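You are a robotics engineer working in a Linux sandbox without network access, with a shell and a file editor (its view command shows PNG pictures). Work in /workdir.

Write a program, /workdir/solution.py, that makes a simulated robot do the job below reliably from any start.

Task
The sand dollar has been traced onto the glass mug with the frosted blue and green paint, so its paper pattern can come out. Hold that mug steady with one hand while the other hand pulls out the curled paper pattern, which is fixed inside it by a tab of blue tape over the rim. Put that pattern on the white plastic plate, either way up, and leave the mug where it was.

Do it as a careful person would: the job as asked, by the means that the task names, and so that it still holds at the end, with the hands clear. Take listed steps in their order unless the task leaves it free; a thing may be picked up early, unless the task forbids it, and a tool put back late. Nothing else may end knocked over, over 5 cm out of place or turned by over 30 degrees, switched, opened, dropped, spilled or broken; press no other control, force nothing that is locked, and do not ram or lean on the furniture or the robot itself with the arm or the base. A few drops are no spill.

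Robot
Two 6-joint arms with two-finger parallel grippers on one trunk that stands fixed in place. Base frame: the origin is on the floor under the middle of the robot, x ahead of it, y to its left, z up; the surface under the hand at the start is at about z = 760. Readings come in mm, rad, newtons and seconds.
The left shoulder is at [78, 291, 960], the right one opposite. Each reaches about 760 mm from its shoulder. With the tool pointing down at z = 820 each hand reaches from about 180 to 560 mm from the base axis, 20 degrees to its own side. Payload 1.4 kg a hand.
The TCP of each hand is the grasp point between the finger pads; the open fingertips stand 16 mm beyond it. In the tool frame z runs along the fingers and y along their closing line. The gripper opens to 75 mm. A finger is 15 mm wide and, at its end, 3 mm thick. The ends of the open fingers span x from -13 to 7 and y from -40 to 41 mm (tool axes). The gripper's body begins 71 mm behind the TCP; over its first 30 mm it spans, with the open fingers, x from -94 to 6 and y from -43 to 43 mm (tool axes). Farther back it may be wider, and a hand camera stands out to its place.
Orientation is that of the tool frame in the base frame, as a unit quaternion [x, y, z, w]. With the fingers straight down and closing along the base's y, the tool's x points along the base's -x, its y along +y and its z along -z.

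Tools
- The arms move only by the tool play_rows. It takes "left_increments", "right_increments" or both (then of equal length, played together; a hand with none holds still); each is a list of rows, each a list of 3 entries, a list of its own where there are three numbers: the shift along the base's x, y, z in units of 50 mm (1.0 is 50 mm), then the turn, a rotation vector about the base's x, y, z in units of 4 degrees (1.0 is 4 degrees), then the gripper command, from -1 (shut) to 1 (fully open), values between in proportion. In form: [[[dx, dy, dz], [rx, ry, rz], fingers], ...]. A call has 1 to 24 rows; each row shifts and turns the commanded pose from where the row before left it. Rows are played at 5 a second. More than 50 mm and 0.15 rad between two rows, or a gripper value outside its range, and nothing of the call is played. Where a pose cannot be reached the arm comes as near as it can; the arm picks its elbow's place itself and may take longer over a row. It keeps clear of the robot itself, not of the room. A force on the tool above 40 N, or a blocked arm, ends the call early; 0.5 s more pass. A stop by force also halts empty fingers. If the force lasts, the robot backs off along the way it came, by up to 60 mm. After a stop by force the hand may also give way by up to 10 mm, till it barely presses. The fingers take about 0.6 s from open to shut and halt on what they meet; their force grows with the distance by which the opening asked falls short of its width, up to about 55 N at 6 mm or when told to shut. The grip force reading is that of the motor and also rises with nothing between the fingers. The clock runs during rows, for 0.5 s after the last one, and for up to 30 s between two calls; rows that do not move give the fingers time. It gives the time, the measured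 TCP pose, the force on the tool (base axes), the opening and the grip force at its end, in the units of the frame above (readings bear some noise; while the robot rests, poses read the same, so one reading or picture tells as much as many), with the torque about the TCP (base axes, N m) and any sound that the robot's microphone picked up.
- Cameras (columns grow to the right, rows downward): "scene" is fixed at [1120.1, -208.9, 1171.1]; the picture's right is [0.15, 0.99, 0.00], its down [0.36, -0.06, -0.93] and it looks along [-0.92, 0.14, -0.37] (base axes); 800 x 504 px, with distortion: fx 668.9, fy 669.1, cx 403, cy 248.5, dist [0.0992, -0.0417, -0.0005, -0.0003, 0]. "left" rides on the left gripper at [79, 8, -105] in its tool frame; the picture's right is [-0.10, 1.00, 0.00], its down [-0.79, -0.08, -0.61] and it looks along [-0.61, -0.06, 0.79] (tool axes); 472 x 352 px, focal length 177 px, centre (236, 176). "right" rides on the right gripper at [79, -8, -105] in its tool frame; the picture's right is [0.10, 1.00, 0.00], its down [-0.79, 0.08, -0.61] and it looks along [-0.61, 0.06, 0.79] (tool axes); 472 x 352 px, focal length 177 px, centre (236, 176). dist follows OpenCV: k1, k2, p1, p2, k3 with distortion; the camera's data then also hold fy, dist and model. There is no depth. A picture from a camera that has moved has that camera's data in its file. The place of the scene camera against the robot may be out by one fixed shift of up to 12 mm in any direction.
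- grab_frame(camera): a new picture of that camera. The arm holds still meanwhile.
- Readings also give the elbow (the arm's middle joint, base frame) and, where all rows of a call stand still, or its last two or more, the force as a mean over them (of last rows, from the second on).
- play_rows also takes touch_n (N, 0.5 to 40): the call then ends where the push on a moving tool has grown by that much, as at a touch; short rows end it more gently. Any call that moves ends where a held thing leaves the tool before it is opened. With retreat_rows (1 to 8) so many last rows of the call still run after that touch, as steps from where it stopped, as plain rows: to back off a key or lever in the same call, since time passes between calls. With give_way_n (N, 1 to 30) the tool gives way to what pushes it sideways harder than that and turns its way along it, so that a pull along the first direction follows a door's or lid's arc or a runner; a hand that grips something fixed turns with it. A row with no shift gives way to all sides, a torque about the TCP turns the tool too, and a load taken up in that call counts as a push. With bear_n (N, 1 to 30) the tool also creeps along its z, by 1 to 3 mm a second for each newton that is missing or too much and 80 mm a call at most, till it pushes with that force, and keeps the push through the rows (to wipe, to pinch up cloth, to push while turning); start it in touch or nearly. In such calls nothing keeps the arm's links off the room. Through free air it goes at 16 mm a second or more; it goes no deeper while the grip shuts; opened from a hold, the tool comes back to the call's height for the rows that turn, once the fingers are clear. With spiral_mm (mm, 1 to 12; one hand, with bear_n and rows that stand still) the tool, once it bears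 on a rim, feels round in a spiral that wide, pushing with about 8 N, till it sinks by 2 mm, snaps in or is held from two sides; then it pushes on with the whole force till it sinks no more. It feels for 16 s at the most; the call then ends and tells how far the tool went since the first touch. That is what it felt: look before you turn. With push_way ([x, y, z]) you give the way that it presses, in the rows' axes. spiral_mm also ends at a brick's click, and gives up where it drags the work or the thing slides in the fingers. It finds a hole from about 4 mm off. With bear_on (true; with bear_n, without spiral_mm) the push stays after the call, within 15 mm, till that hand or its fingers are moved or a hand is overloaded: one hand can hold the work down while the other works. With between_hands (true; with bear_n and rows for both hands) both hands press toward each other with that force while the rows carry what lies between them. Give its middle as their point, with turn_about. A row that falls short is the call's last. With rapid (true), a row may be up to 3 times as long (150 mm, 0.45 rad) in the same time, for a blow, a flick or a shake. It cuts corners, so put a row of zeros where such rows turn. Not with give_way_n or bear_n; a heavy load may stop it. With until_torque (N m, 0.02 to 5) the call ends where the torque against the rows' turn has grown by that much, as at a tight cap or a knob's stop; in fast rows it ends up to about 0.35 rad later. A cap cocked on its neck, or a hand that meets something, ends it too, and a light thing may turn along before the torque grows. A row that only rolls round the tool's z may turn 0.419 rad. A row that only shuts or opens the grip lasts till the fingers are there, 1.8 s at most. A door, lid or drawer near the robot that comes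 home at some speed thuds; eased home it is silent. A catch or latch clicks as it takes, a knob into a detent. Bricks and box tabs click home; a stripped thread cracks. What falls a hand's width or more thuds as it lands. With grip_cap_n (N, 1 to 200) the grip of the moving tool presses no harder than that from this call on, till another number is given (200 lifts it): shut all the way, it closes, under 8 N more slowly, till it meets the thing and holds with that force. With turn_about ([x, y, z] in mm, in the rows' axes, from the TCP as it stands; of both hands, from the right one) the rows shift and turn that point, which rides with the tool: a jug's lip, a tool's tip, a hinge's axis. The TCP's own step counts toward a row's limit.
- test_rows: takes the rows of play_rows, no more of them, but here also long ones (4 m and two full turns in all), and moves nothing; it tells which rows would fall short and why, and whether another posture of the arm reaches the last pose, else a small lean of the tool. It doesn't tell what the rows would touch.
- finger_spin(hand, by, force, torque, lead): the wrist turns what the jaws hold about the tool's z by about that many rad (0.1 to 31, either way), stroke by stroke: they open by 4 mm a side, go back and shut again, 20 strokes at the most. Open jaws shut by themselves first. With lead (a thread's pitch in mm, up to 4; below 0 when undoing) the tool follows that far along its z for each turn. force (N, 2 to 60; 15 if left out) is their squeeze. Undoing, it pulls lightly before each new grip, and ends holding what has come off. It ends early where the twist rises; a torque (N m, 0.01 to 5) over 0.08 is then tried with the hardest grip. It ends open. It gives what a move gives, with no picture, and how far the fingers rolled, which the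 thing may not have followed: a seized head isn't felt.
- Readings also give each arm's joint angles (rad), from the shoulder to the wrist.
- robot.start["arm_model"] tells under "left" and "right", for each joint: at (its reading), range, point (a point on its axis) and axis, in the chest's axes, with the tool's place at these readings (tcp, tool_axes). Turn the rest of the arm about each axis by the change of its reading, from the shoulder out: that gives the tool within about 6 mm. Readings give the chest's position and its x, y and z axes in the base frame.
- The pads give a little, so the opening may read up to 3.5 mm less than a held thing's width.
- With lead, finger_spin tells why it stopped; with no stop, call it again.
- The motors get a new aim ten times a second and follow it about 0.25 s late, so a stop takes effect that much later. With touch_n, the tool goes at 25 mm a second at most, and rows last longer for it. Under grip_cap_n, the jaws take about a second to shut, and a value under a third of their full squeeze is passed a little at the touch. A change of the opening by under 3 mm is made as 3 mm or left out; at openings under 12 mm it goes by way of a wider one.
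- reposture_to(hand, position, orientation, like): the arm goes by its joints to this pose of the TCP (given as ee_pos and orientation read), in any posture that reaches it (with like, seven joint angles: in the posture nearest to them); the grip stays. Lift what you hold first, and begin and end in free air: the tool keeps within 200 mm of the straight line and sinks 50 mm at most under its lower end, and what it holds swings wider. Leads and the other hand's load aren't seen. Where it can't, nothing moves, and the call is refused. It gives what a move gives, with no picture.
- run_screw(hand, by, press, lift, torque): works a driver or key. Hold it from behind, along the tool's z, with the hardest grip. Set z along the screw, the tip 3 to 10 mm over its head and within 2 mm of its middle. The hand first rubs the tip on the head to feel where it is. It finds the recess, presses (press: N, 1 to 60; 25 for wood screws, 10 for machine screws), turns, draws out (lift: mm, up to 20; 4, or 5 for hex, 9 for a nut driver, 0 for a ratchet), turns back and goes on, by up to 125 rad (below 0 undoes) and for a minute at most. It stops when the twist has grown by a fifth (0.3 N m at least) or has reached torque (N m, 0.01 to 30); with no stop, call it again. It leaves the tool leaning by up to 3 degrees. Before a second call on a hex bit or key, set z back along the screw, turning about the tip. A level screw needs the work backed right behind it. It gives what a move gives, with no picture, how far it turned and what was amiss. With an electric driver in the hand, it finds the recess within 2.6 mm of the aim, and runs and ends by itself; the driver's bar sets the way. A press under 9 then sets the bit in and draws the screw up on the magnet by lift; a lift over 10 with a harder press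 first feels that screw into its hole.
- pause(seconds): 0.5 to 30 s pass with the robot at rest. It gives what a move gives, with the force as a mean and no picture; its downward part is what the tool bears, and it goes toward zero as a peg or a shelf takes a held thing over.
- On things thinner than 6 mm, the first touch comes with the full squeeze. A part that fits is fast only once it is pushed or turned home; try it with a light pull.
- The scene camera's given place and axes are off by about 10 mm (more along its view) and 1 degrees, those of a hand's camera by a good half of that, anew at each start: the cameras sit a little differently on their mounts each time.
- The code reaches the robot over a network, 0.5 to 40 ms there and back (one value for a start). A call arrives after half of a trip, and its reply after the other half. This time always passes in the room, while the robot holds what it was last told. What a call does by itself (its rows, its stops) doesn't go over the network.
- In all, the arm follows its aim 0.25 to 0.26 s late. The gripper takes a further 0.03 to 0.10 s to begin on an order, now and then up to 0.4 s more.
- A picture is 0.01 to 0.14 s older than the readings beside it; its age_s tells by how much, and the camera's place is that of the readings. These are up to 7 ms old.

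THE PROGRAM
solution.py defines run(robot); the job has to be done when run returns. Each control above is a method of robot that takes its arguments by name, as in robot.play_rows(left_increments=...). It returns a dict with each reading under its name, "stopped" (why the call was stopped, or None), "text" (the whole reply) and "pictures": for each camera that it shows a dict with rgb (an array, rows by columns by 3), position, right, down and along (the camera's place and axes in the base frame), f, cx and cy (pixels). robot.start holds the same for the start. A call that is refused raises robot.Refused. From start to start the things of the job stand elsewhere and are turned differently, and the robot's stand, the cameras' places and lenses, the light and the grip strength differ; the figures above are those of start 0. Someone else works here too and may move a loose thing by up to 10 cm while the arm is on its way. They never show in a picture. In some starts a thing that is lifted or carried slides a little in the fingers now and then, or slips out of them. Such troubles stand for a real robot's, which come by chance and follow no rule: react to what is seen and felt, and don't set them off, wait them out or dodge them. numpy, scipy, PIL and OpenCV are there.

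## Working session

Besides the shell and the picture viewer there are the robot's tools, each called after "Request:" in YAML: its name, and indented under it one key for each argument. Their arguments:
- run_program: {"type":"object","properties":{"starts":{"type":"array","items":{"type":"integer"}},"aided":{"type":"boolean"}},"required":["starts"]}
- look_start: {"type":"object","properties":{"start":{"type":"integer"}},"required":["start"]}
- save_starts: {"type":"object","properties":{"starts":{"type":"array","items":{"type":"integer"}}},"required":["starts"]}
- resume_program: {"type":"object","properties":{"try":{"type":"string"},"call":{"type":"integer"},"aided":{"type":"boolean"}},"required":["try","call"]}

Start 0 reads:
time_s: 0.0
left_ee_pos: [288.5, 169.7, 991.7]
left_orientation: [0.002, 1.0, 0.003, 0.001]
left_force: [-1.0, 0.3, -0.4]
left_torque: [0.01, 0.02, 0.04]
left_width: 75.0
left_grip_force: 0.1
left_joint angles: [0.449, 0.115, 0.0, 1.656, 1.37, 1.576, 0.447]
left_elbow: [104.8, 278.0, 1222.0]
right_ee_pos: [306.4, -128.9, 992.8]
right_orientation: [-0.001, 1.0, 0.004, -0.001]
right_force: [0.0, -0.2, 0.0]
right_torque: [0.02, 0.02, -0.01]
right_width: 75.0
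right_grip_force: 0.1
right_joint angles: [0.529, 0.248, 0.0, 1.494, 1.396, 1.562, 0.525]
right_elbow: [133.0, -257.0, 1216.1]
chest position: [-0.0, -0.2, 960.0]
chest axes: [[1.0, -0.0002, 0.0], [0.0002, 1.0, 0.0], [0.0, 0.0, 1.0]]
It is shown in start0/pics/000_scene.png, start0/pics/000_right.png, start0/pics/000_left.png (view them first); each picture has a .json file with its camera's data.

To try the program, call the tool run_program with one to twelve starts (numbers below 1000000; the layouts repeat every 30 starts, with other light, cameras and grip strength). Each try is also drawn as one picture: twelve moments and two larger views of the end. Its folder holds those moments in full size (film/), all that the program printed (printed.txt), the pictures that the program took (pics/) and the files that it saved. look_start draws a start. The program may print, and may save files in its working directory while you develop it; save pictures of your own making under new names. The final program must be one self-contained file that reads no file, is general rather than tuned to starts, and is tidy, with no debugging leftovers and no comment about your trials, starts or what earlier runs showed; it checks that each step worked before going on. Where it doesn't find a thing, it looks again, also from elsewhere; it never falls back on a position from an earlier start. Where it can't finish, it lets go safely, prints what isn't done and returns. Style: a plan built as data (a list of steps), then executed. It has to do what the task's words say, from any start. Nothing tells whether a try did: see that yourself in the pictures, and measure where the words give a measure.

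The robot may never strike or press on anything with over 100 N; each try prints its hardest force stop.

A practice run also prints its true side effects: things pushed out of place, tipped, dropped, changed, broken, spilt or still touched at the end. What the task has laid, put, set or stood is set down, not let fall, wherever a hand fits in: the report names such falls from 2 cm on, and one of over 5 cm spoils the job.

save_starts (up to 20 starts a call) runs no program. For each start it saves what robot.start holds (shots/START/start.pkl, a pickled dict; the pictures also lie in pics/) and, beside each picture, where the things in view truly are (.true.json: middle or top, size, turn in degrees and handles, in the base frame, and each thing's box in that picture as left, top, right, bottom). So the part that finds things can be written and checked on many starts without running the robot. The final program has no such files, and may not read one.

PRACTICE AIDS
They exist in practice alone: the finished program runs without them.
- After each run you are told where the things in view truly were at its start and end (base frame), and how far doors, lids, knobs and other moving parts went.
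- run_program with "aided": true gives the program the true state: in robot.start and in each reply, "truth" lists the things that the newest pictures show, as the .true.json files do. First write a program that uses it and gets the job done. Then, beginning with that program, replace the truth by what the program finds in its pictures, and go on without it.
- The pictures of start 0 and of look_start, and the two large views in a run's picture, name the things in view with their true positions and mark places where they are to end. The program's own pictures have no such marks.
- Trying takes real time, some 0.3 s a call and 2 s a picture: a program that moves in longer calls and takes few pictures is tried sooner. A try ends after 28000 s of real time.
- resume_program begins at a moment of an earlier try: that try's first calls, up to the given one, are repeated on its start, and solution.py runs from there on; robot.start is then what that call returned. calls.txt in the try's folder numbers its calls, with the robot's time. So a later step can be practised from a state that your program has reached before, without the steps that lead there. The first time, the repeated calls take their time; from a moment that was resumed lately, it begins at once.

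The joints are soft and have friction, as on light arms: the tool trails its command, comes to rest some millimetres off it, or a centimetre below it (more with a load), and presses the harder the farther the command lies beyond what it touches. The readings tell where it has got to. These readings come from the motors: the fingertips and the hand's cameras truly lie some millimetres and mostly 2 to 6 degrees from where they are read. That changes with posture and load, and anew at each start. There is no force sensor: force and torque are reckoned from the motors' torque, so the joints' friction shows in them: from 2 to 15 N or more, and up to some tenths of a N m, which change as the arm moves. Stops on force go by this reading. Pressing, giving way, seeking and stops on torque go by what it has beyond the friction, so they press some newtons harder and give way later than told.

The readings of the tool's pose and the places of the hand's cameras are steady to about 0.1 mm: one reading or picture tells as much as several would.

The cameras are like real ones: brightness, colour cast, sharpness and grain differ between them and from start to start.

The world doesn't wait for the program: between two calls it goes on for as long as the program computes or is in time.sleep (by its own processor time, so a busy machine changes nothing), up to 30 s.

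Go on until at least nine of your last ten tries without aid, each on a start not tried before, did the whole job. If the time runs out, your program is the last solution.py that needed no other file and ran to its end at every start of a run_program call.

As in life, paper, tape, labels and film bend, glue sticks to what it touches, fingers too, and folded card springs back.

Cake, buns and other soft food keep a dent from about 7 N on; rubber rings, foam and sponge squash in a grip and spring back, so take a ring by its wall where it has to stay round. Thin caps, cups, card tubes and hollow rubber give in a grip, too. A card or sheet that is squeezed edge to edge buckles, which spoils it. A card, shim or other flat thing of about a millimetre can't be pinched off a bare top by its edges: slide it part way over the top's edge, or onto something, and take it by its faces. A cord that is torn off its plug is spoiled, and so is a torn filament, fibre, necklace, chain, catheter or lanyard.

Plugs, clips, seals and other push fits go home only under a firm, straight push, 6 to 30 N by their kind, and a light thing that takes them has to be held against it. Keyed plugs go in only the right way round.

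```bash
cd /workdir; ls -laR . | head -50; cat start0/pics/*.json; nproc; free -g; python3 -c "import numpy, scipy, cv2, PIL; print(numpy.__version__, scipy.__version__, cv2.__version__, PIL.__version__)"; pip list 2>/dev/null
```

```text
.:
total 16
drwxr-xr-x  4 agent agent 4096 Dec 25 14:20 .
drwxr-xr-x 22 root  root  4096 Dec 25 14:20 ..
drwxr-xr-x  2 agent agent 4096 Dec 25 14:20 pics
drwxr-xr-x  3 agent agent 4096 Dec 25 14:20 start0

./pics:
total 8
drwxr-xr-x 2 agent agent 4096 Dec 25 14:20 .
drwxr-xr-x 4 agent agent 4096 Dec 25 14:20 ..

./start0:
total 12
drwxr-xr-x 3 agent agent 4096 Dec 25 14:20 .
drwxr-xr-x 4 agent agent 4096 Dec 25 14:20 ..
drwxr-xr-x 2 agent agent 4096 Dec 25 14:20 pics

./start0/pics:
total 1104
drwxr-xr-x 2 agent agent   4096 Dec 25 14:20 .
drwxr-xr-x 3 agent agent   4096 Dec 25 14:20 ..
-rw-r--r-- 1 agent agent    196 Jan  1  1970 000_left.json
-rw-r--r-- 1 agent agent 253544 Jan  1  1970 000_left.png
-rw-r--r-- 1 agent agent    196 Jan  1  1970 000_right.json
-rw-r--r-- 1 agent agent 267183 Jan  1  1970 000_right.png
-rw-r--r-- 1 agent agent    277 Jan  1  1970 000_scene.json
-rw-r--r-- 1 agent agent 583481 Jan  1  1970 000_scene.png
{"position": [210.4, 177.8, 1096.8], "right": [0.1007, 0.9949, 0.0043], "down": [0.786, -0.0822, 0.6128], "along": [0.6101, -0.0583, -0.7902], "f": 177.3, "cx": 236.0, "cy": 176.0, "age_s": 0.049}{"position": [227.3, -137.2, 1097.0], "right": [-0.0998, 0.995, 0.0085], "down": [0.7882, 0.0738, 0.6109], "along": [0.6072, 0.0676, -0.7917], "f": 177.3, "cx": 236.0, "cy": 176.0, "age_s": 0.036}{"position": [1120.1, -208.9, 1171.1], "right": [0.1548, 0.9879, 0.0], "down": [0.3609, -0.0566, -0.9309], "along": [-0.9197, 0.1441, -0.3654], "f": 668.9, "cx": 403.0, "cy": 248.5, "fy": 669.1, "dist": [0.0992, -0.0417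, -0.0005, -0.0003, 0], "model": "radial", "age_s": 0.039}2
               total        used        free      shared  buff/cache   available
Mem:               3           0           3           0           0           3
Swap:              0           0           0
2.3.5 1.16.1 4.12.0 12.3.0
```

View /workdir/start0/pics/000_scene.png

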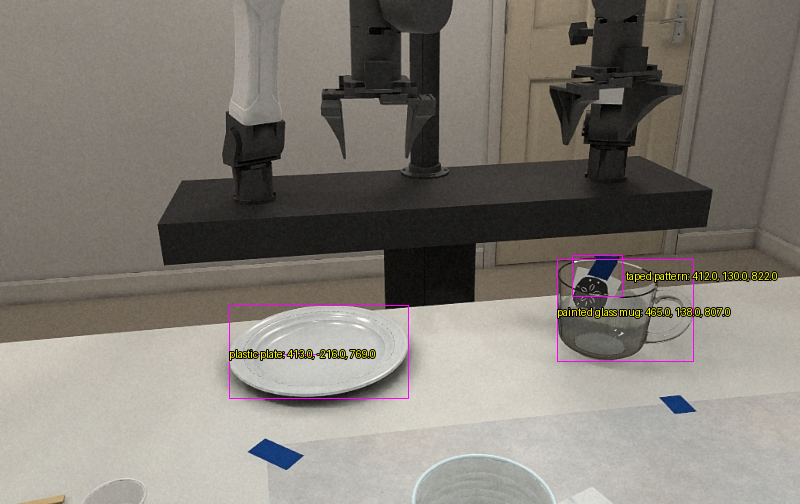

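View /workdir/start0/pics/000_right.png

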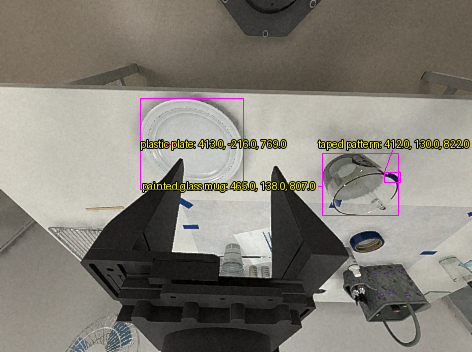

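View /workdir/start0/pics/000_left.png

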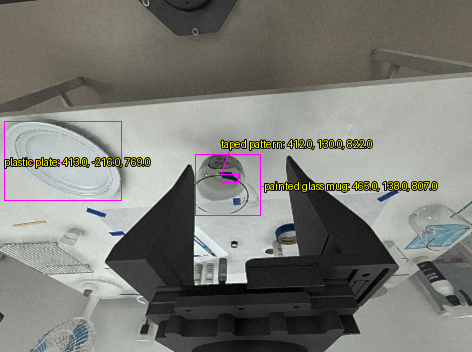

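Request:
save_starts:
  starts: [0,1,2,3,4,5,6,7,8,9,10,11,12,13,14,15,16,17,18,19]

```text
shots/0: start.pkl, pics/000_scene.true.json, pics/000_right.true.json, pics/000_left.true.json
shots/1: start.pkl, pics/000_scene.true.json, pics/000_right.true.json, pics/000_left.true.json
shots/2: start.pkl, pics/000_scene.true.json, pics/000_right.true.json, pics/000_left.true.json
shots/3: start.pkl, pics/000_scene.true.json, pics/000_right.true.json, pics/000_left.true.json
shots/4: start.pkl, pics/000_scene.true.json, pics/000_right.true.json, pics/000_left.true.json
shots/5: start.pkl, pics/000_scene.true.json, pics/000_right.true.json, pics/000_left.true.json
shots/6: start.pkl, pics/000_scene.true.json, pics/000_right.true.json, pics/000_left.true.json
shots/7: start.pkl, pics/000_scene.true.json, pics/000_right.true.json, pics/000_left.true.json
shots/8: start.pkl, pics/000_scene.true.json, pics/000_right.true.json, pics/000_left.true.json
shots/9: start.pkl, pics/000_scene.true.json, pics/000_right.true.json, pics/000_left.true.json
shots/10: start.pkl, pics/000_scene.true.json, pics/000_right.true.json, pics/000_left.true.json
shots/11: start.pkl, pics/000_scene.true.json, pics/000_right.true.json, pics/000_left.true.json
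shots/12: start.pkl, pics/000_scene.true.json, pics/000_right.true.json, pics/000_left.true.json
shots/13: start.pkl, pics/000_scene.true.json, pics/000_right.true.json, pics/000_left.true.json
shots/14: start.pkl, pics/000_scene.true.json, pics/000_right.true.json, pics/000_left.true.json
shots/15: start.pkl, pics/000_scene.true.json, pics/000_right.true.json, pics/000_left.true.json
shots/16: start.pkl, pics/000_scene.true.json, pics/000_right.true.json, pics/000_left.true.json
shots/17: start.pkl, pics/000_scene.true.json, pics/000_right.true.json, pics/000_left.true.json
shots/18: start.pkl, pics/000_scene.true.json, pics/000_right.true.json, pics/000_left.true.json
shots/19: start.pkl, pics/000_scene.true.json, pics/000_right.true.json, pics/000_left.true.json
```

```bash
cd /workdir; ls -R shots/0; cat shots/0/pics/*.true.json; python3 -c "
import pickle,pprint
d=pickle.load(open('shots/0/start.pkl','rb'))
for k,v in d.items():
    if k=='pictures':
        for c,p in v.items(): print(c,{kk:(vv if kk!='rgb' else vv.shape) for kk,vv in p.items()})
    else: print(k,':',v)
"
```

```text
shots/0:
pics
start.pkl

shots/0/pics:
000_left.json
000_left.png
000_left.true.json
000_right.json
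000_right.png
000_right.true.json
000_scene.json
000_scene.png
000_scene.true.json
{"time_s": 0.0, "things": [{"name": "painted glass mug", "centre": [465.0, 138.0, 807.0], "size": [153.0, 112.0, 94.0], "yaw": -123.0, "tilt": 0, "foot_top_z": [760.0, 854.0], "box": [195, 154, 260, 215]}, {"name": "taped pattern", "centre": [412.0, 130.0, 822.0], "size": [56.0, 41.0, 77.0], "yaw": -123.0, "tilt": 0, "foot_top_z": [783.0, 860.0], "box": [221, 174, 238, 182]}, {"name": "plastic plate", "centre": [413.0, -216.0, 769.0], "size": [208.0, 208.0, 19.0], "yaw": -47.0, "tilt": 0, "foot_top_z": [760.0, 779.0], "box": [4, 121, 121, 200]}]}{"time_s": 0.0, "things": [{"name": "painted glass mug", "centre": [465.0, 138.0, 807.0], "size": [153.0, 112.0, 94.0], "yaw": -123.0, "tilt": 0, "foot_top_z": [760.0, 854.0], "box": [322, 153, 398, 215]}, {"name": "taped pattern", "centre": [412.0, 130.0, 822.0], "size": [56.0, 41.0, 77.0], "yaw": -123.0, "tilt": 0, "foot_top_z": [783.0, 860.0], "box": [384, 172, 400, 182]}, {"name": "plastic plate", "centre": [413.0, -216.0, 769.0], "size": [208.0, 208.0, 19.0], "yaw": -47.0, "tilt": 0, "foot_top_z": [760.0, 779.0], "box": [140, 98, 243, 189]}]}{"time_s": 0.0, "things": [{"name": "painted glass mug", "centre": [465.0, 138.0, 807.0], "size": [153.0, 112.0, 94.0], "yaw": -123.0, "tilt": 0, "foot_top_z": [760.0, 854.0], "box": [557, 259, 693, 361]}, {"name": "taped pattern", "centre": [412.0, 130.0, 822.0], "size": [56.0, 41.0, 77.0], "yaw": -123.0, "tilt": 0, "foot_top_z": [783.0, 860.0], "box": [572, 255, 622, 296]}, {"name": "plastic plate", "centre": [413.0, -216.0, 769.0], "size": [208.0, 208.0, 19.0], "yaw": -47.0, "tilt": 0, "foot_top_z": [760.0, 779.0], "box": [229, 305, 408, 398]}]}stopped : None
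text : time_s: 0.0
left_ee_pos: [288.5, 169.7, 991.7]
left_orientation: [0.002, 1.0, 0.003, 0.001]
left_force: [-1.0, 0.3, -0.4]
left_torque: [0.01, 0.02, 0.04]
left_width: 75.0
left_grip_force: 0.1
left_joint angles: [0.449, 0.115, 0.0, 1.656, 1.37, 1.576, 0.447]
left_elbow: [104.8, 278.0, 1222.0]
right_ee_pos: [306.4, -128.9, 992.8]
right_orientation: [-0.001, 1.0, 0.004, -0.001]
right_force: [0.0, -0.2, 0.0]
right_torque: [0.02, 0.02, -0.01]
right_width: 75.0
right_grip_force: 0.1
right_joint angles: [0.529, 0.248, 0.0, 1.494, 1.396, 1.562, 0.525]
right_elbow: [133.0, -257.0, 1216.1]
chest position: [-0.0, -0.2, 960.0]
chest axes: [[1.0, -0.0002, 0.0], [0.0002, 1.0, 0.0], [0.0, 0.0, 1.0]]
time_s : 0.0
left_ee_pos : [288.5, 169.7, 991.7]
left_orientation : [0.002, 1.0, 0.003, 0.001]
left_force : [-1.0, 0.3, -0.4]
left_torque : [0.01, 0.02, 0.04]
left_width : 75.0
left_grip_force : 0.1
left_joint angles : [0.449, 0.115, 0.0, 1.656, 1.37, 1.576, 0.447]
left_elbow : [104.8, 278.0, 1222.0]
right_ee_pos : [306.4, -128.9, 992.8]
right_orientation : [-0.001, 1.0, 0.004, -0.001]
right_force : [0.0, -0.2, 0.0]
right_torque : [0.02, 0.02, -0.01]
right_width : 75.0
right_grip_force : 0.1
right_joint angles : [0.529, 0.248, 0.0, 1.494, 1.396, 1.562, 0.525]
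right_elbow : [133.0, -257.0, 1216.1]
chest position : [-0.0, -0.2, 960.0]
chest axes : [[1.0, -0.0002, 0.0], [0.0002, 1.0, 0.0], [0.0, 0.0, 1.0]]
scene {'position': array([1120.1, -208.9, 1171.1]), 'right': array([0.1548, 0.9879, 0.    ]), 'down': array([ 0.3609, -0.0566, -0.9309]), 'along': array([-0.9197,  0.1441, -0.3654]), 'f': 668.9, 'cx': 403.0, 'cy': 248.5, 'fy': 669.1, 'dist': array([ 0.0992, -0.0417, -0.0005, -0.0003,  0.    ]), 'model': 'radial', 'age_s': 0.039, 'rgb': (504, 800, 3)}
right {'position': array([ 227.3, -137.2, 1097. ]), 'right': array([-0.0998,  0.995 ,  0.0085]), 'down': array([0.7882, 0.0738, 0.6109]), 'along': array([ 0.6072,  0.0676, -0.7917]), 'f': 177.3, 'cx': 236.0, 'cy': 176.0, 'age_s': 0.036, 'rgb': (352, 472, 3)}
left {'position': array([ 210.4,  177.8, 1096.8]), 'right': array([0.1007, 0.9949, 0.0043]), 'down': array([ 0.786 , -0.0822,  0.6128]), 'along': array([ 0.6101, -0.0583, -0.7902]), 'f': 177.3, 'cx': 236.0, 'cy': 176.0, 'age_s': 0.049, 'rgb': (352, 472, 3)}
arm_model : {'left': {'at': [0.44942, 0.11519, 0.0, 1.65684, 1.37043, 1.57621, 0.44663], 'range': [[-2.58309, 3.01942], [-1.53589, 2.05949], [0.0, 0.0], [0.03491, 3.05433], [-1.53589, 1.53589], [0.03491, 3.10669], [-2.05949, 2.05949]], 'point': [[60.0, 300.0, -40.9], [78.0, 291.3, 0.0], [78.0, 291.3, 0.0], [105.3, 278.1, 262.3], [332.4, 168.6, 272.1], [367.9, 151.5, 198.1], [332.4, 168.9, 162.8]], 'axis': [[0.0, 0.0, -1.0], [0.4344, 0.9007, 0.0], [0.0, 0.0, 0.0], [0.4344, 0.9007, 0.0], [0.4344, 0.9007, 0.0], [0.9007, -0.4344, -0.0007], [-0.0017, -0.0052, 1.0]], 'slides': [False, False, False, False, False, False, False], 'tcp': [288.6, 169.7, 31.7], 'tool_axes': [[-1.0, 0.0026, -0.0017], [0.0026, 1.0, 0.0052], [0.0017, 0.0052, -1.0]]}, 'right': {'at': [0.52866, 0.24853, 0.0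, 1.49453, 1.39557, 1.56207, 0.52604], 'range': [[-2.58309, 3.01942], [-1.53589, 2.05949], [0.0, 0.0], [0.03491, 3.05433], [-1.53589, 1.53589], [0.03491, 3.10669], [-2.05949, 2.05949]], 'point': [[60.0, -300.0, -40.9], [77.3, -289.9, 0.0], [77.3, -289.9, 0.0], [133.3, -257.1, 255.9], [350.6, -130.2, 273.0], [384.9, -110.2, 199.2], [350.8, -129.8, 163.7]], 'axis': [[0.0, 0.0, 1.0], [-0.5044, 0.8635, 0.0], [0.0, 0.0, 0.0], [-0.5044, 0.8635, 0.0], [-0.5044, 0.8635, 0.0], [-0.8635, -0.5044, -0.003], [-0.0018, 0.0091, -1.0]], 'slides': [False, False, False, False, False, False, False], 'tcp': [306.5, -128.7, 32.8], 'tool_axes': [[-1.0, -0.0026, 0.0018], [-0.0026, 1.0, 0.0091], [-0.0018, 0.0091, -1.0]]}}
```

Request:
save_starts:
  starts: [20,21,22,23,24,25,26,27,28,29]

```text
shots/20: start.pkl, pics/000_scene.true.json, pics/000_right.true.json, pics/000_left.true.json
shots/21: start.pkl, pics/000_scene.true.json, pics/000_right.true.json, pics/000_left.true.json
shots/22: start.pkl, pics/000_scene.true.json, pics/000_right.true.json, pics/000_left.true.json
shots/23: start.pkl, pics/000_scene.true.json, pics/000_right.true.json, pics/000_left.true.json
shots/24: start.pkl, pics/000_scene.true.json, pics/000_right.true.json, pics/000_left.true.json
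shots/25: start.pkl, pics/000_scene.true.json, pics/000_right.true.json, pics/000_left.true.json
shots/26: start.pkl, pics/000_scene.true.json, pics/000_right.true.json, pics/000_left.true.json
shots/27: start.pkl, pics/000_scene.true.json, pics/000_right.true.json, pics/000_left.true.json
shots/28: start.pkl, pics/000_scene.true.json, pics/000_right.true.json, pics/000_left.true.json
shots/29: start.pkl, pics/000_scene.true.json, pics/000_right.true.json, pics/000_left.true.json
```

```bash
cd /workdir; mkdir -p tmp; cat > tmp/a.py <<'E'
import pickle,json,numpy as np,cv2
for s in range(30):
    d=pickle.load(open(f'shots/{s}/start.pkl','rb'))
    t={}
    for c in ['scene','left','right']:
        for th in json.load(open(f'shots/{s}/pics/000_{c}.true.json'))['things']:
            t[th['name']]=th
    print(s,' | '.join(f"{n[:7]} {th['centre']} {th['size']} y{th['yaw']} z{th['foot_top_z']}" for n,th in t.items()))
    print('    ',d['left_ee_pos'],d['right_ee_pos'],d['pictures']['scene']['position'],d['pictures']['scene']['f'],d['pictures']['left']['f'],d['chest position'])
for k in range(0,30,6):
    ims=[pickle.load(open(f'shots/{s}/start.pkl','rb'))['pictures']['scene']['rgb'] for s in range(k,k+6)]
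    im=np.vstack([np.hstack(ims[i:i+2]) for i in (0,2,4)])
    cv2.imwrite(f'tmp/sc{k}.png',im[:,:,::-1])
E
python3 tmp/a.py
```

```text
0 painted [465.0, 138.0, 807.0] [153.0, 112.0, 94.0] y-123.0 z[760.0, 854.0] | taped p [412.0, 130.0, 822.0] [56.0, 41.0, 77.0] y-123.0 z[783.0, 860.0] | plastic [413.0, -216.0, 769.0] [208.0, 208.0, 19.0] y-47.0 z[760.0, 779.0]
     [288.5, 169.7, 991.7] [306.4, -128.9, 992.8] [1120.1 -208.9 1171.1] 668.9 177.3 [-0.0, -0.2, 960.0]
1 painted [472.0, 133.0, 807.0] [153.0, 112.0, 94.0] y-12.0 z[760.0, 854.0] | taped p [499.0, 87.0, 822.0] [56.0, 41.0, 77.0] y-12.0 z[783.0, 860.0] | plastic [432.0, -132.0, 769.0] [208.0, 208.0, 19.0] y-140.0 z[760.0, 779.0]
     [252.9, 473.9, 1014.4] [310.0, -124.2, 999.1] [ 931.4  717.3 1182.6] 668.9 177.3 [-0.1, -0.1, 960.1]
2 painted [556.0, -75.0, 807.0] [153.0, 112.0, 94.0] y36.0 z[760.0, 854.0] | taped p [608.0, -86.0, 822.0] [56.0, 41.0, 77.0] y36.0 z[783.0, 860.0] | plastic [518.0, -360.0, 769.0] [208.0, 208.0, 19.0] y22.0 z[760.0, 779.0] | blank g [713.0, 631.0, 807.0] [153.0, 112.0, 94.0] y70.0 z[760.0, 854.0]
     [381.2, 436.9, 946.8] [282.3, -272.5, 946.7] [  -73.9 -1189.8  1135.6] 668.9 177.3 [0.1, 0.1, 960.1]
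3 painted [414.0, 130.0, 807.0] [153.0, 112.0, 94.0] y-35.0 z[760.0, 854.0] | taped p [420.0, 77.0, 822.0] [56.0, 41.0, 77.0] y-35.0 z[783.0, 860.0] | plastic [460.0, -245.0, 769.0] [208.0, 208.0, 19.0] y-54.0 z[760.0, 779.0]
     [358.7, 167.0, 945.9] [291.7, -162.9, 989.1] [1180.5 -258.  1081.1] 668.9 177.3 [-0.0, 0.2, 960.0]
4 painted [431.0, 29.0, 807.0] [153.0, 112.0, 94.0] y35.0 z[760.0, 854.0] | taped p [483.0, 17.0, 822.0] [56.0, 41.0, 77.0] y35.0 z[783.0, 860.0] | plastic [408.0, -276.0, 769.0] [208.0, 208.0, 19.0] y106.0 z[760.0, 779.0] | mixing  [620.0, -385.0, 780.0] [44.0, 44.0, 40.0] y-90.0 z[760.0, 800.0]
     [257.3, 87.3, 1017.4] [291.6, -161.4, 979.1] [ 224.3 -885.3 1125.8] 668.9 177.3 [0.2, 0.0, 960.1]
5 painted [370.0, 223.0, 807.0] [153.0, 112.0, 94.0] y-147.0 z[760.0, 854.0] | taped p [319.0, 237.0, 822.0] [56.0, 41.0, 77.0] y-147.0 z[783.0, 860.0] | plastic [411.0, -113.0, 769.0] [208.0, 208.0, 19.0] y101.0 z[760.0, 779.0] | masking [691.0, 259.0, 772.0] [93.0, 93.0, 24.0] y-65.0 z[760.0, 784.0]
     [303.7, 251.4, 946.9] [273.0, -18.5, 970.0] [ 886.8 -932.9 1178.3] 668.9 177.3 [0.1, -0.1, 959.9]
6 painted [342.0, 41.0, 807.0] [153.0, 112.0, 94.0] y32.0 z[760.0, 854.0] | taped p [393.0, 26.0, 822.0] [56.0, 41.0, 77.0] y32.0 z[783.0, 860.0] | plastic [346.0, -288.0, 769.0] [208.0, 208.0, 19.0] y-104.0 z[760.0, 779.0] | mixing  [620.0, -335.0, 780.0] [44.0, 44.0, 40.0] y-90.0 z[760.0, 800.0] | stirrin [570.0, -450.0, 761.0] [114.0, 9.0, 3.0] y-84.0 z[760.0, 763.0]
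     [326.2, 65.5, 947.7] [319.5, -230.9, 1015.0] [1194.4 -769.7 1189.5] 668.9 177.3 [-0.0, 0.1, 959.9]
7 painted [416.0, 249.0, 807.0] [153.0, 112.0, 94.0] y151.0 z[760.0, 854.0] | taped p [404.0, 301.0, 822.0] [56.0, 41.0, 77.0] y151.0 z[783.0, 860.0] | plastic [355.0, -153.0, 769.0] [208.0, 208.0, 19.0] y24.0 z[760.0, 779.0] | masking [691.0, 359.0, 772.0] [93.0, 93.0, 24.0] y-65.0 z[760.0, 784.0]
     [319.3, 322.2, 968.8] [270.2, -32.5, 947.4] [1097.   198.8 1055.8] 668.9 177.3 [0.0, -0.0, 960.0]
8 painted [470.0, 76.0, 807.0] [153.0, 112.0, 94.0] y-114.0 z[760.0, 854.0] | taped p [419.0, 59.0, 822.0] [56.0, 41.0, 77.0] y-114.0 z[783.0, 860.0] | plastic [416.0, -342.0, 769.0] [208.0, 208.0, 19.0] y-9.0 z[760.0, 779.0] | mixing  [670.0, -385.0, 780.0] [44.0, 44.0, 40.0] y-90.0 z[760.0, 800.0] | blank g [663.0, 681.0, 807.0] [153.0, 112.0, 94.0] y70.0 z[760.0, 854.0] | stirrin [620.0, -500.0, 761.0] [114.0, 9.0, 3.0] y-84.0 z[760.0, 763.0]
     [358.8, 475.1, 947.8] [380.2, -213.7, 946.6] [ 971.7  715.5 1076.9] 668.9 177.3 [-0.1, 0.0, 960.3]
9 painted [485.0, 1.0, 807.0] [153.0, 112.0, 94.0] y-146.0 z[760.0, 854.0] | taped p [433.0, 15.0, 822.0] [56.0, 41.0, 77.0] y-146.0 z[783.0, 860.0] | plastic [411.0, -302.0, 769.0] [208.0, 208.0, 19.0] y-105.0 z[760.0, 779.0] | blank g [663.0, 681.0, 807.0] [153.0, 112.0, 94.0] y70.0 z[760.0, 854.0] | mixing  [670.0, -385.0, 780.0] [44.0, 44.0, 40.0] y-90.0 z[760.0, 800.0] | masking [741.0, 309.0, 772.0] [93.0, 93.0, 24.0] y-65.0 z[760.0, 784.0]
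     [368.2, 460.2, 947.2] [325.6, -222.9, 998.4] [1051.6  586.6 1180.4] 668.9 177.3 [0.0, 0.0, 960.1]
10 painted [452.0, 266.0, 807.0] [153.0, 112.0, 94.0] y48.0 z[760.0, 854.0] | taped p [506.0, 265.0, 822.0] [56.0, 41.0, 77.0] y48.0 z[783.0, 860.0] | plastic [476.0, -61.0, 769.0] [208.0, 208.0, 19.0] y-162.0 z[760.0, 779.0]
     [284.5, 274.1, 970.8] [271.8, -2.5, 947.2] [ 951.9  593.  1206.7] 668.9 177.3 [0.0, 0.1, 960.0]
11 painted [399.0, 65.0, 807.0] [153.0, 112.0, 94.0] y109.0 z[760.0, 854.0] | taped p [425.0, 111.0, 822.0] [56.0, 41.0, 77.0] y109.0 z[783.0, 860.0] | plastic [414.0, -302.0, 769.0] [208.0, 208.0, 19.0] y70.0 z[760.0, 779.0] | mixing  [620.0, -335.0, 780.0] [44.0, 44.0, 40.0] y-90.0 z[760.0, 800.0]
     [274.6, 442.4, 986.6] [293.9, -158.2, 982.9] [ 596.7  812.3 1296.8] 668.9 177.3 [-0.1, -0.1, 960.0]
12 painted [533.0, -181.0, 807.0] [153.0, 112.0, 94.0] y-154.0 z[760.0, 854.0] | taped p [484.0, -161.0, 822.0] [56.0, 41.0, 77.0] y-154.0 z[783.0, 860.0] | plastic [461.0, -407.0, 769.0] [208.0, 208.0, 19.0] y97.0 z[760.0, 779.0]
     [314.4, 352.6, 965.9] [310.5, -317.7, 1031.8] [ 870.9  692.6 1100.4] 668.9 177.3 [0.1, -0.1, 960.0]
13 painted [451.0, 105.0, 807.0] [153.0, 112.0, 94.0] y-64.0 z[760.0, 854.0] | taped p [431.0, 56.0, 822.0] [56.0, 41.0, 77.0] y-64.0 z[783.0, 860.0] | plastic [545.0, -208.0, 769.0] [208.0, 208.0, 19.0] y-93.0 z[760.0, 779.0] | mixing  [720.0, -385.0, 780.0] [44.0, 44.0, 40.0] y-90.0 z[760.0, 800.0]
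     [269.3, 453.4, 1013.3] [378.0, -202.8, 946.5] [1099.1 -427.7 1236.7] 622.6 177.3 [0.0, -0.0, 960.0]
14 painted [353.0, 39.0, 807.0] [153.0, 112.0, 94.0] y-47.0 z[760.0, 854.0] | taped p [348.0, -14.0, 822.0] [56.0, 41.0, 77.0] y-47.0 z[783.0, 860.0] | plastic [407.0, -233.0, 769.0] [208.0, 208.0, 19.0] y-4.0 z[760.0, 779.0] | blank g [613.0, 631.0, 807.0] [153.0, 112.0, 94.0] y70.0 z[760.0, 854.0] | masking [691.0, 259.0, 772.0] [93.0, 93.0, 24.0] y-65.0 z[760.0, 784.0]
     [364.6, 465.4, 948.9] [284.8, -174.4, 990.8] [1097.7 -184.3 1289.4] 668.9 177.3 [0.1, 0.1, 960.1]
15 painted [493.0, 142.0, 807.0] [153.0, 112.0, 94.0] y-98.0 z[760.0, 854.0] | taped p [448.0, 112.0, 822.0] [56.0, 41.0, 77.0] y-98.0 z[783.0, 860.0] | plastic [520.0, -273.0, 769.0] [208.0, 208.0, 19.0] y51.0 z[760.0, 779.0] | blank g [713.0, 631.0, 807.0] [153.0, 112.0, 94.0] y70.0 z[760.0, 854.0]
     [331.4, 517.6, 947.3] [361.3, -157.3, 946.8] [ 863.1  866.4 1219.6] 668.9 177.3 [-0.1, 0.1, 960.1]
16 painted [443.0, 95.0, 807.0] [153.0, 112.0, 94.0] y-146.0 z[760.0, 854.0] | taped p [391.0, 109.0, 822.0] [56.0, 41.0, 77.0] y-146.0 z[783.0, 860.0] | plastic [387.0, -164.0, 769.0] [208.0, 208.0, 19.0] y24.0 z[760.0, 779.0]
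     [308.7, 126.1, 978.1] [259.1, -82.4, 985.8] [1010.2 -279.4 1214.3] 668.9 177.3 [-0.0, 0.2, 960.1]
17 painted [519.0, 291.0, 807.0] [153.0, 112.0, 94.0] y-75.0 z[760.0, 854.0] | taped p [489.0, 246.0, 822.0] [56.0, 41.0, 77.0] y-75.0 z[783.0, 860.0] | plastic [441.0, -18.0, 769.0] [208.0, 208.0, 19.0] y-160.0 z[760.0, 779.0]
     [238.3, 599.8, 948.1] [270.4, -40.2, 974.5] [1037.8 -329.3 1099.2] 668.9 177.3 [-0.1, -0.0, 960.1]
18 painted [389.0, -82.0, 807.0] [153.0, 112.0, 94.0] y-18.0 z[760.0, 854.0] | taped p [410.0, -131.0, 822.0] [56.0, 41.0, 77.0] y-18.0 z[783.0, 860.0] | plastic [441.0, -378.0, 769.0] [208.0, 208.0, 19.0] y-114.0 z[760.0, 779.0] | mixing  [670.0, -435.0, 780.0] [44.0, 44.0, 40.0] y-90.0 z[760.0, 800.0] | stirrin [620.0, -550.0, 761.0] [114.0, 9.0, 3.0] y-84.0 z[760.0, 763.0]
     [313.7, 361.4, 945.9] [332.5, -336.5, 946.6] [1234.6  -80.7 1282.3] 637.2 177.3 [0.0, -0.1, 960.0]
19 painted [548.0, 106.0, 807.0] [153.0, 112.0, 94.0] y146.0 z[760.0, 854.0] | taped p [541.0, 159.0, 822.0] [56.0, 41.0, 77.0] y146.0 z[783.0, 860.0] | plastic [481.0, -248.0, 769.0] [208.0, 208.0, 19.0] y2.0 z[760.0, 779.0]
     [305.0, 138.8, 1004.8] [304.8, -136.3, 980.7] [1173.2  118.7 1043.4] 668.9 177.3 [0.1, -0.1, 960.0]
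20 painted [552.0, 403.0, 807.0] [153.0, 112.0, 94.0] y-110.0 z[760.0, 854.0] | taped p [502.0, 383.0, 822.0] [56.0, 41.0, 77.0] y-110.0 z[783.0, 860.0] | plastic [506.0, -13.0, 769.0] [208.0, 208.0, 19.0] y59.0 z[760.0, 779.0]
     [265.3, 293.3, 945.9] [271.5, 12.8, 978.9] [ 897.4 -485.5 1182.4] 581.2 177.3 [0.0, 0.1, 960.1]
21 painted [418.0, 48.0, 807.0] [153.0, 112.0, 94.0] y146.0 z[760.0, 854.0] | taped p [411.0, 101.0, 822.0] [56.0, 41.0, 77.0] y146.0 z[783.0, 860.0] | plastic [434.0, -273.0, 769.0] [208.0, 208.0, 19.0] y170.0 z[760.0, 779.0]
     [321.5, 87.9, 947.5] [284.9, -172.6, 1021.8] [1059.2  199.5 1052.4] 668.9 177.3 [-0.1, 0.1, 960.1]
22 painted [465.0, -10.0, 807.0] [153.0, 112.0, 94.0] y-71.0 z[760.0, 854.0] | taped p [439.0, -56.0, 822.0] [56.0, 41.0, 77.0] y-71.0 z[783.0, 860.0] | plastic [409.0, -374.0, 769.0] [208.0, 208.0, 19.0] y33.0 z[760.0, 779.0] | masking [691.0, 309.0, 772.0] [93.0, 93.0, 24.0] y-65.0 z[760.0, 784.0] | mixing  [620.0, -385.0, 780.0] [44.0, 44.0, 40.0] y-90.0 z[760.0, 800.0] | blank g [613.0, 681.0, 807.0] [153.0, 112.0, 94.0] y70.0 z[760.0, 854.0] | stirrin [570.0, -500.0, 761.0] [114.0, 9.0, 3.0] y-84.0 z[760.0, 763.0] | primer  [758.0, 272.0, 841.0] [18.0, 18.0, 16.0] y-6.0 z[833.0, 849.0] | primer  [758.0, 272.0, 803.0] [31.0, 31.0, 85.0] y-6.0 z[760.0, 845.0]
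     [385.3, 424.2, 946.6] [289.8, -301.7, 946.2] [1175.4  392.2 1161.6] 604.0 177.3 [0.0, -0.0, 959.9]
23 painted [442.0, -2.0, 807.0] [153.0, 112.0, 94.0] y-176.0 z[760.0, 854.0] | taped p [404.0, 36.0, 822.0] [56.0, 41.0, 77.0] y-176.0 z[783.0, 860.0] | plastic [403.0, -192.0, 769.0] [208.0, 208.0, 19.0] y178.0 z[760.0, 779.0]
     [324.1, 80.5, 947.9] [290.7, -163.7, 986.7] [1034.6  -46.7 1085.9] 668.9 177.3 [0.1, 0.0, 960.0]
24 painted [384.0, 163.0, 807.0] [153.0, 112.0, 94.0] y-157.0 z[760.0, 854.0] | taped p [335.0, 186.0, 822.0] [56.0, 41.0, 77.0] y-157.0 z[783.0, 860.0] | plastic [352.0, -141.0, 769.0] [208.0, 208.0, 19.0] y67.0 z[760.0, 779.0] | masking [691.0, 309.0, 772.0] [93.0, 93.0, 24.0] y-65.0 z[760.0, 784.0] | primer  [758.0, 271.0, 841.0] [18.0, 18.0, 16.0] y-6.0 z[833.0, 849.0] | primer  [758.0, 271.0, 803.0] [31.0, 31.0, 85.0] y-6.0 z[760.0, 845.0]
     [343.7, 270.1, 946.2] [270.1, -42.8, 946.4] [1062.4 -115.2 1059.9] 668.9 177.3 [-0.1, 0.0, 960.0]
25 painted [520.0, 215.0, 807.0] [153.0, 112.0, 94.0] y-75.0 z[760.0, 854.0] | taped p [490.0, 170.0, 822.0] [56.0, 41.0, 77.0] y-75.0 z[783.0, 860.0] | plastic [428.0, -200.0, 769.0] [208.0, 208.0, 19.0] y-59.0 z[760.0, 779.0]
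     [243.0, 485.6, 998.1] [316.0, -108.1, 990.8] [1229.7  125.1 1228.9] 663.1 177.3 [-0.0, 0.3, 959.9]
26 painted [361.0, 1.0, 807.0] [153.0, 112.0, 94.0] y-152.0 z[760.0, 854.0] | taped p [311.0, 19.0, 822.0] [56.0, 41.0, 77.0] y-152.0 z[783.0, 860.0] | plastic [433.0, -314.0, 769.0] [208.0, 208.0, 19.0] y-163.0 z[760.0, 779.0] | blank g [613.0, 631.0, 807.0] [153.0, 112.0, 94.0] y70.0 z[760.0, 854.0] | mixing  [620.0, -435.0, 780.0] [44.0, 44.0, 40.0] y-90.0 z[760.0, 800.0] | masking [691.0, 259.0, 772.0] [93.0, 93.0, 24.0] y-65.0 z[760.0, 784.0] | stirrin [570.0, -550.0, 761.0] [114.0, 9.0, 3.0] y-84.0 z[760.0, 763.0]
     [375.6, 445.6, 947.0] [299.2, -255.7, 946.3] [1062.   540.7 1167.1] 647.2 177.3 [0.1, -0.0, 960.0]
27 painted [506.0, 240.0, 807.0] [153.0, 112.0, 94.0] y-128.0 z[760.0, 854.0] | taped p [452.0, 237.0, 822.0] [56.0, 41.0, 77.0] y-128.0 z[783.0, 860.0] | plastic [455.0, -120.0, 769.0] [208.0, 208.0, 19.0] y-16.0 z[760.0, 779.0]
     [294.6, 259.6, 1024.2] [271.9, -32.4, 946.7] [ 832.3 -599.1 1124.3] 617.3 177.3 [0.0, -0.0, 959.9]
28 painted [423.0, 49.0, 807.0] [153.0, 112.0, 94.0] y-78.0 z[760.0, 854.0] | taped p [391.0, 6.0, 822.0] [56.0, 41.0, 77.0] y-78.0 z[783.0, 860.0] | plastic [463.0, -300.0, 769.0] [208.0, 208.0, 19.0] y24.0 z[760.0, 779.0] | blank g [663.0, 681.0, 807.0] [153.0, 112.0, 94.0] y70.0 z[760.0, 854.0] | mixing  [670.0, -385.0, 780.0] [44.0, 44.0, 40.0] y-90.0 z[760.0, 800.0] | masking [741.0, 309.0, 772.0] [93.0, 93.0, 24.0] y-65.0 z[760.0, 784.0]
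     [365.0, 465.4, 945.7] [335.8, -206.1, 988.6] [1241.6  341.3 1124.5] 591.0 177.3 [-0.1, 0.0, 960.0]
29 painted [451.0, 126.0, 807.0] [153.0, 112.0, 94.0] y-161.0 z[760.0, 854.0] | taped p [405.0, 152.0, 822.0] [56.0, 41.0, 77.0] y-161.0 z[783.0, 860.0] | plastic [415.0, -220.0, 769.0] [208.0, 208.0, 19.0] y173.0 z[760.0, 779.0] | mixing  [620.0, -335.0, 780.0] [44.0, 44.0, 40.0] y-90.0 z[760.0, 800.0]
     [290.2, 164.7, 1014.9] [318.3, -94.7, 946.9] [1083.1 -287.7 1073.9] 668.9 177.3 [-0.1, 0.0, 960.1]
```

View /workdir/tmp/sc0.png

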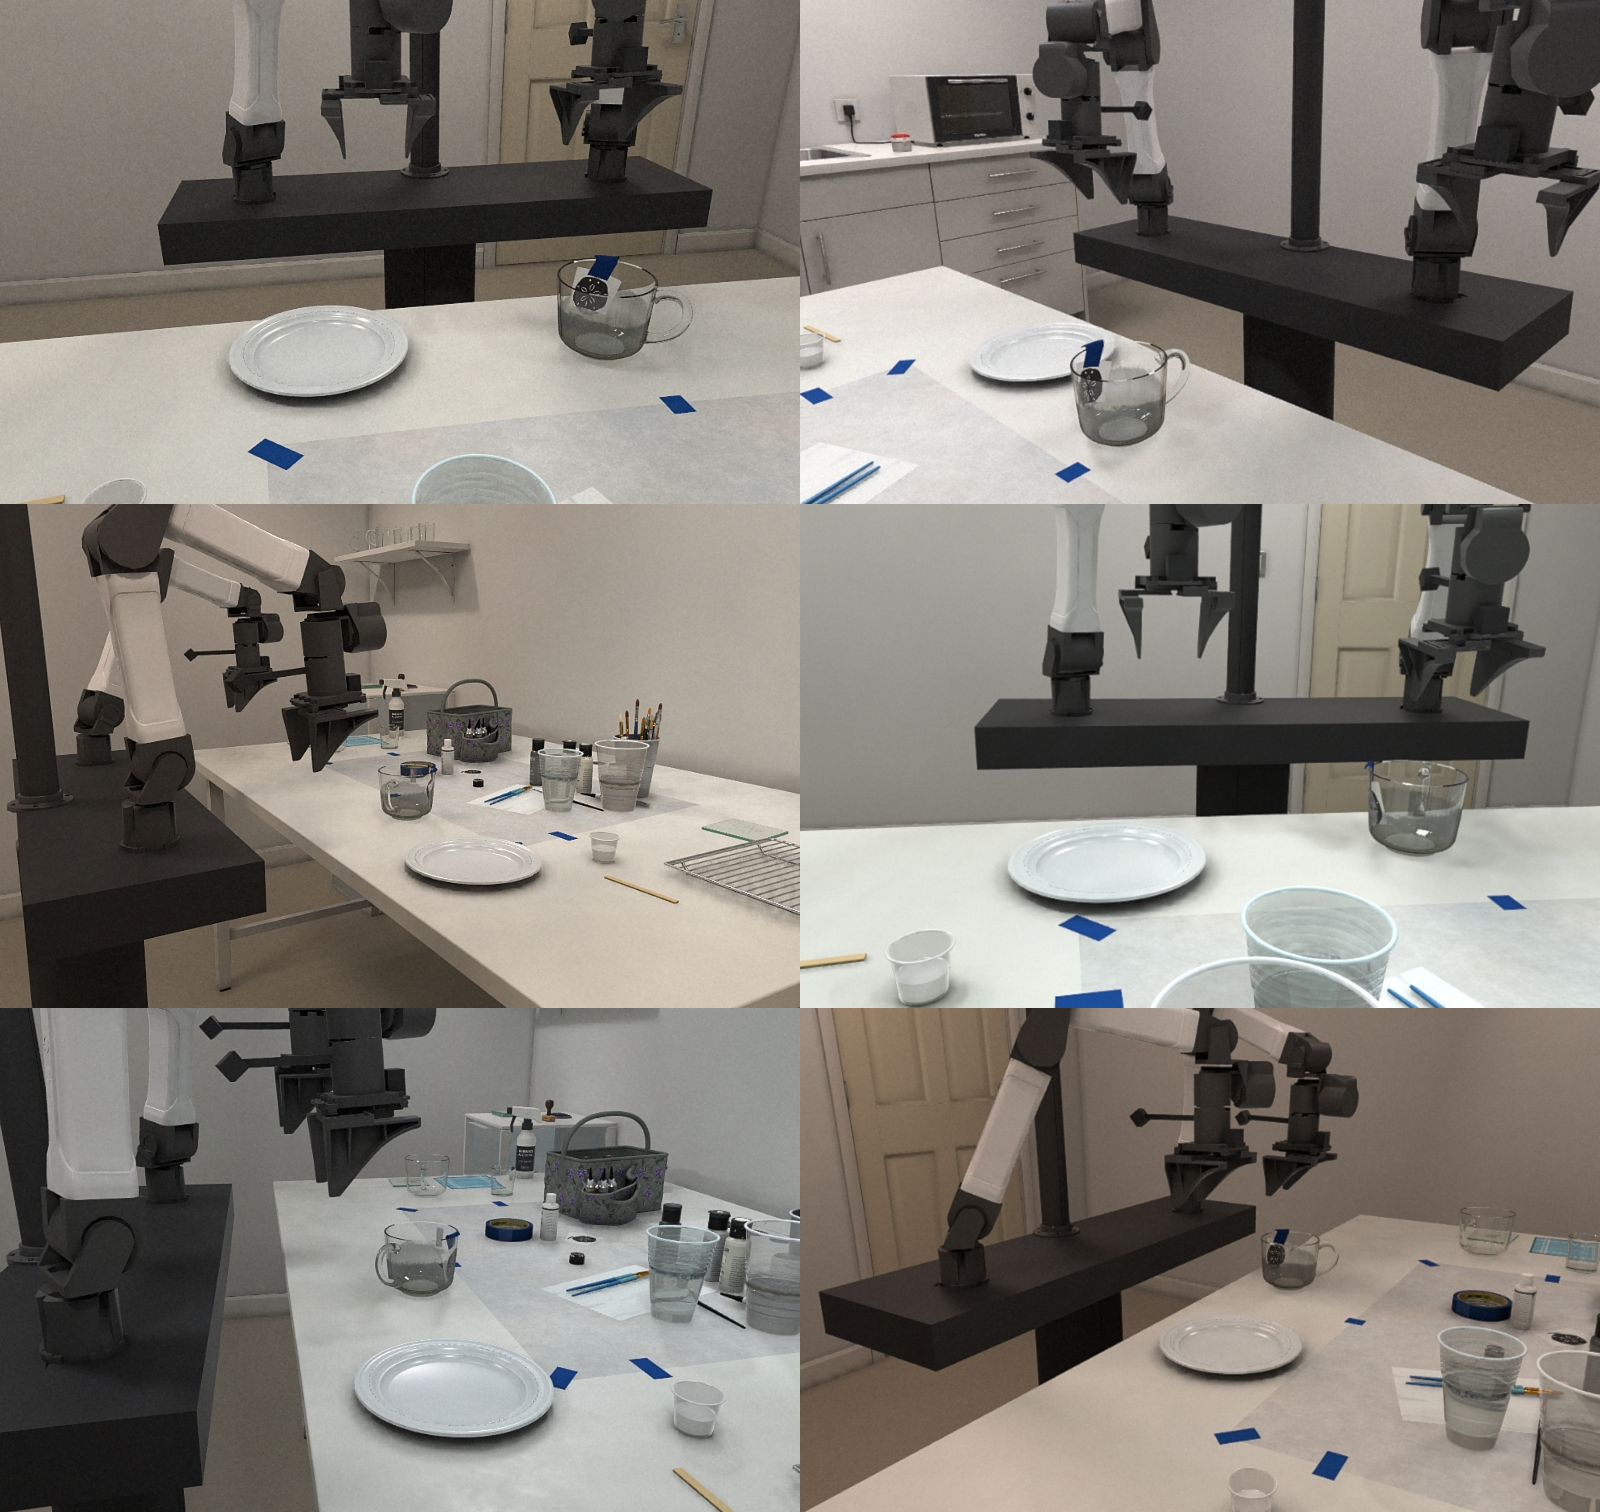

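```bash
cd /workdir; cat > tmp/b.py <<'E'
import pickle,json,numpy as np,cv2
tiles=[]
for s in range(30):
    d=pickle.load(open(f'shots/{s}/start.pkl','rb'))
    th=[t for t in json.load(open(f'shots/{s}/pics/000_scene.true.json'))['things'] if t['name'].startswith('painted')]
    b=th[0]['box']; im=d['pictures']['scene']['rgb']
    cx,cy=(b[0]+b[2])/2,(b[1]+b[3])/2; r=max(b[2]-b[0],b[3]-b[1])*0.62
    k=520/(2*r)
    M=np.array([[k,0,260-k*cx],[0,k,260-k*cy]])
    t=cv2.warpAffine(im,M,(520,520),flags=cv2.INTER_CUBIC)
    cv2.putText(t,str(s),(5,25),0,0.9,(255,0,0),2)
    tiles.append(t)
for j in range(0,30,9):
    tt=tiles[j:j+9]
    while len(tt)<9: tt.append(tt[0]*0)
    cv2.imwrite(f'tmp/mug{j}.png',np.vstack([np.hstack(tt[i:i+3]) for i in (0,3,6)])[:,:,::-1])
E
python3 tmp/b.py
```

```text
(no output)
```

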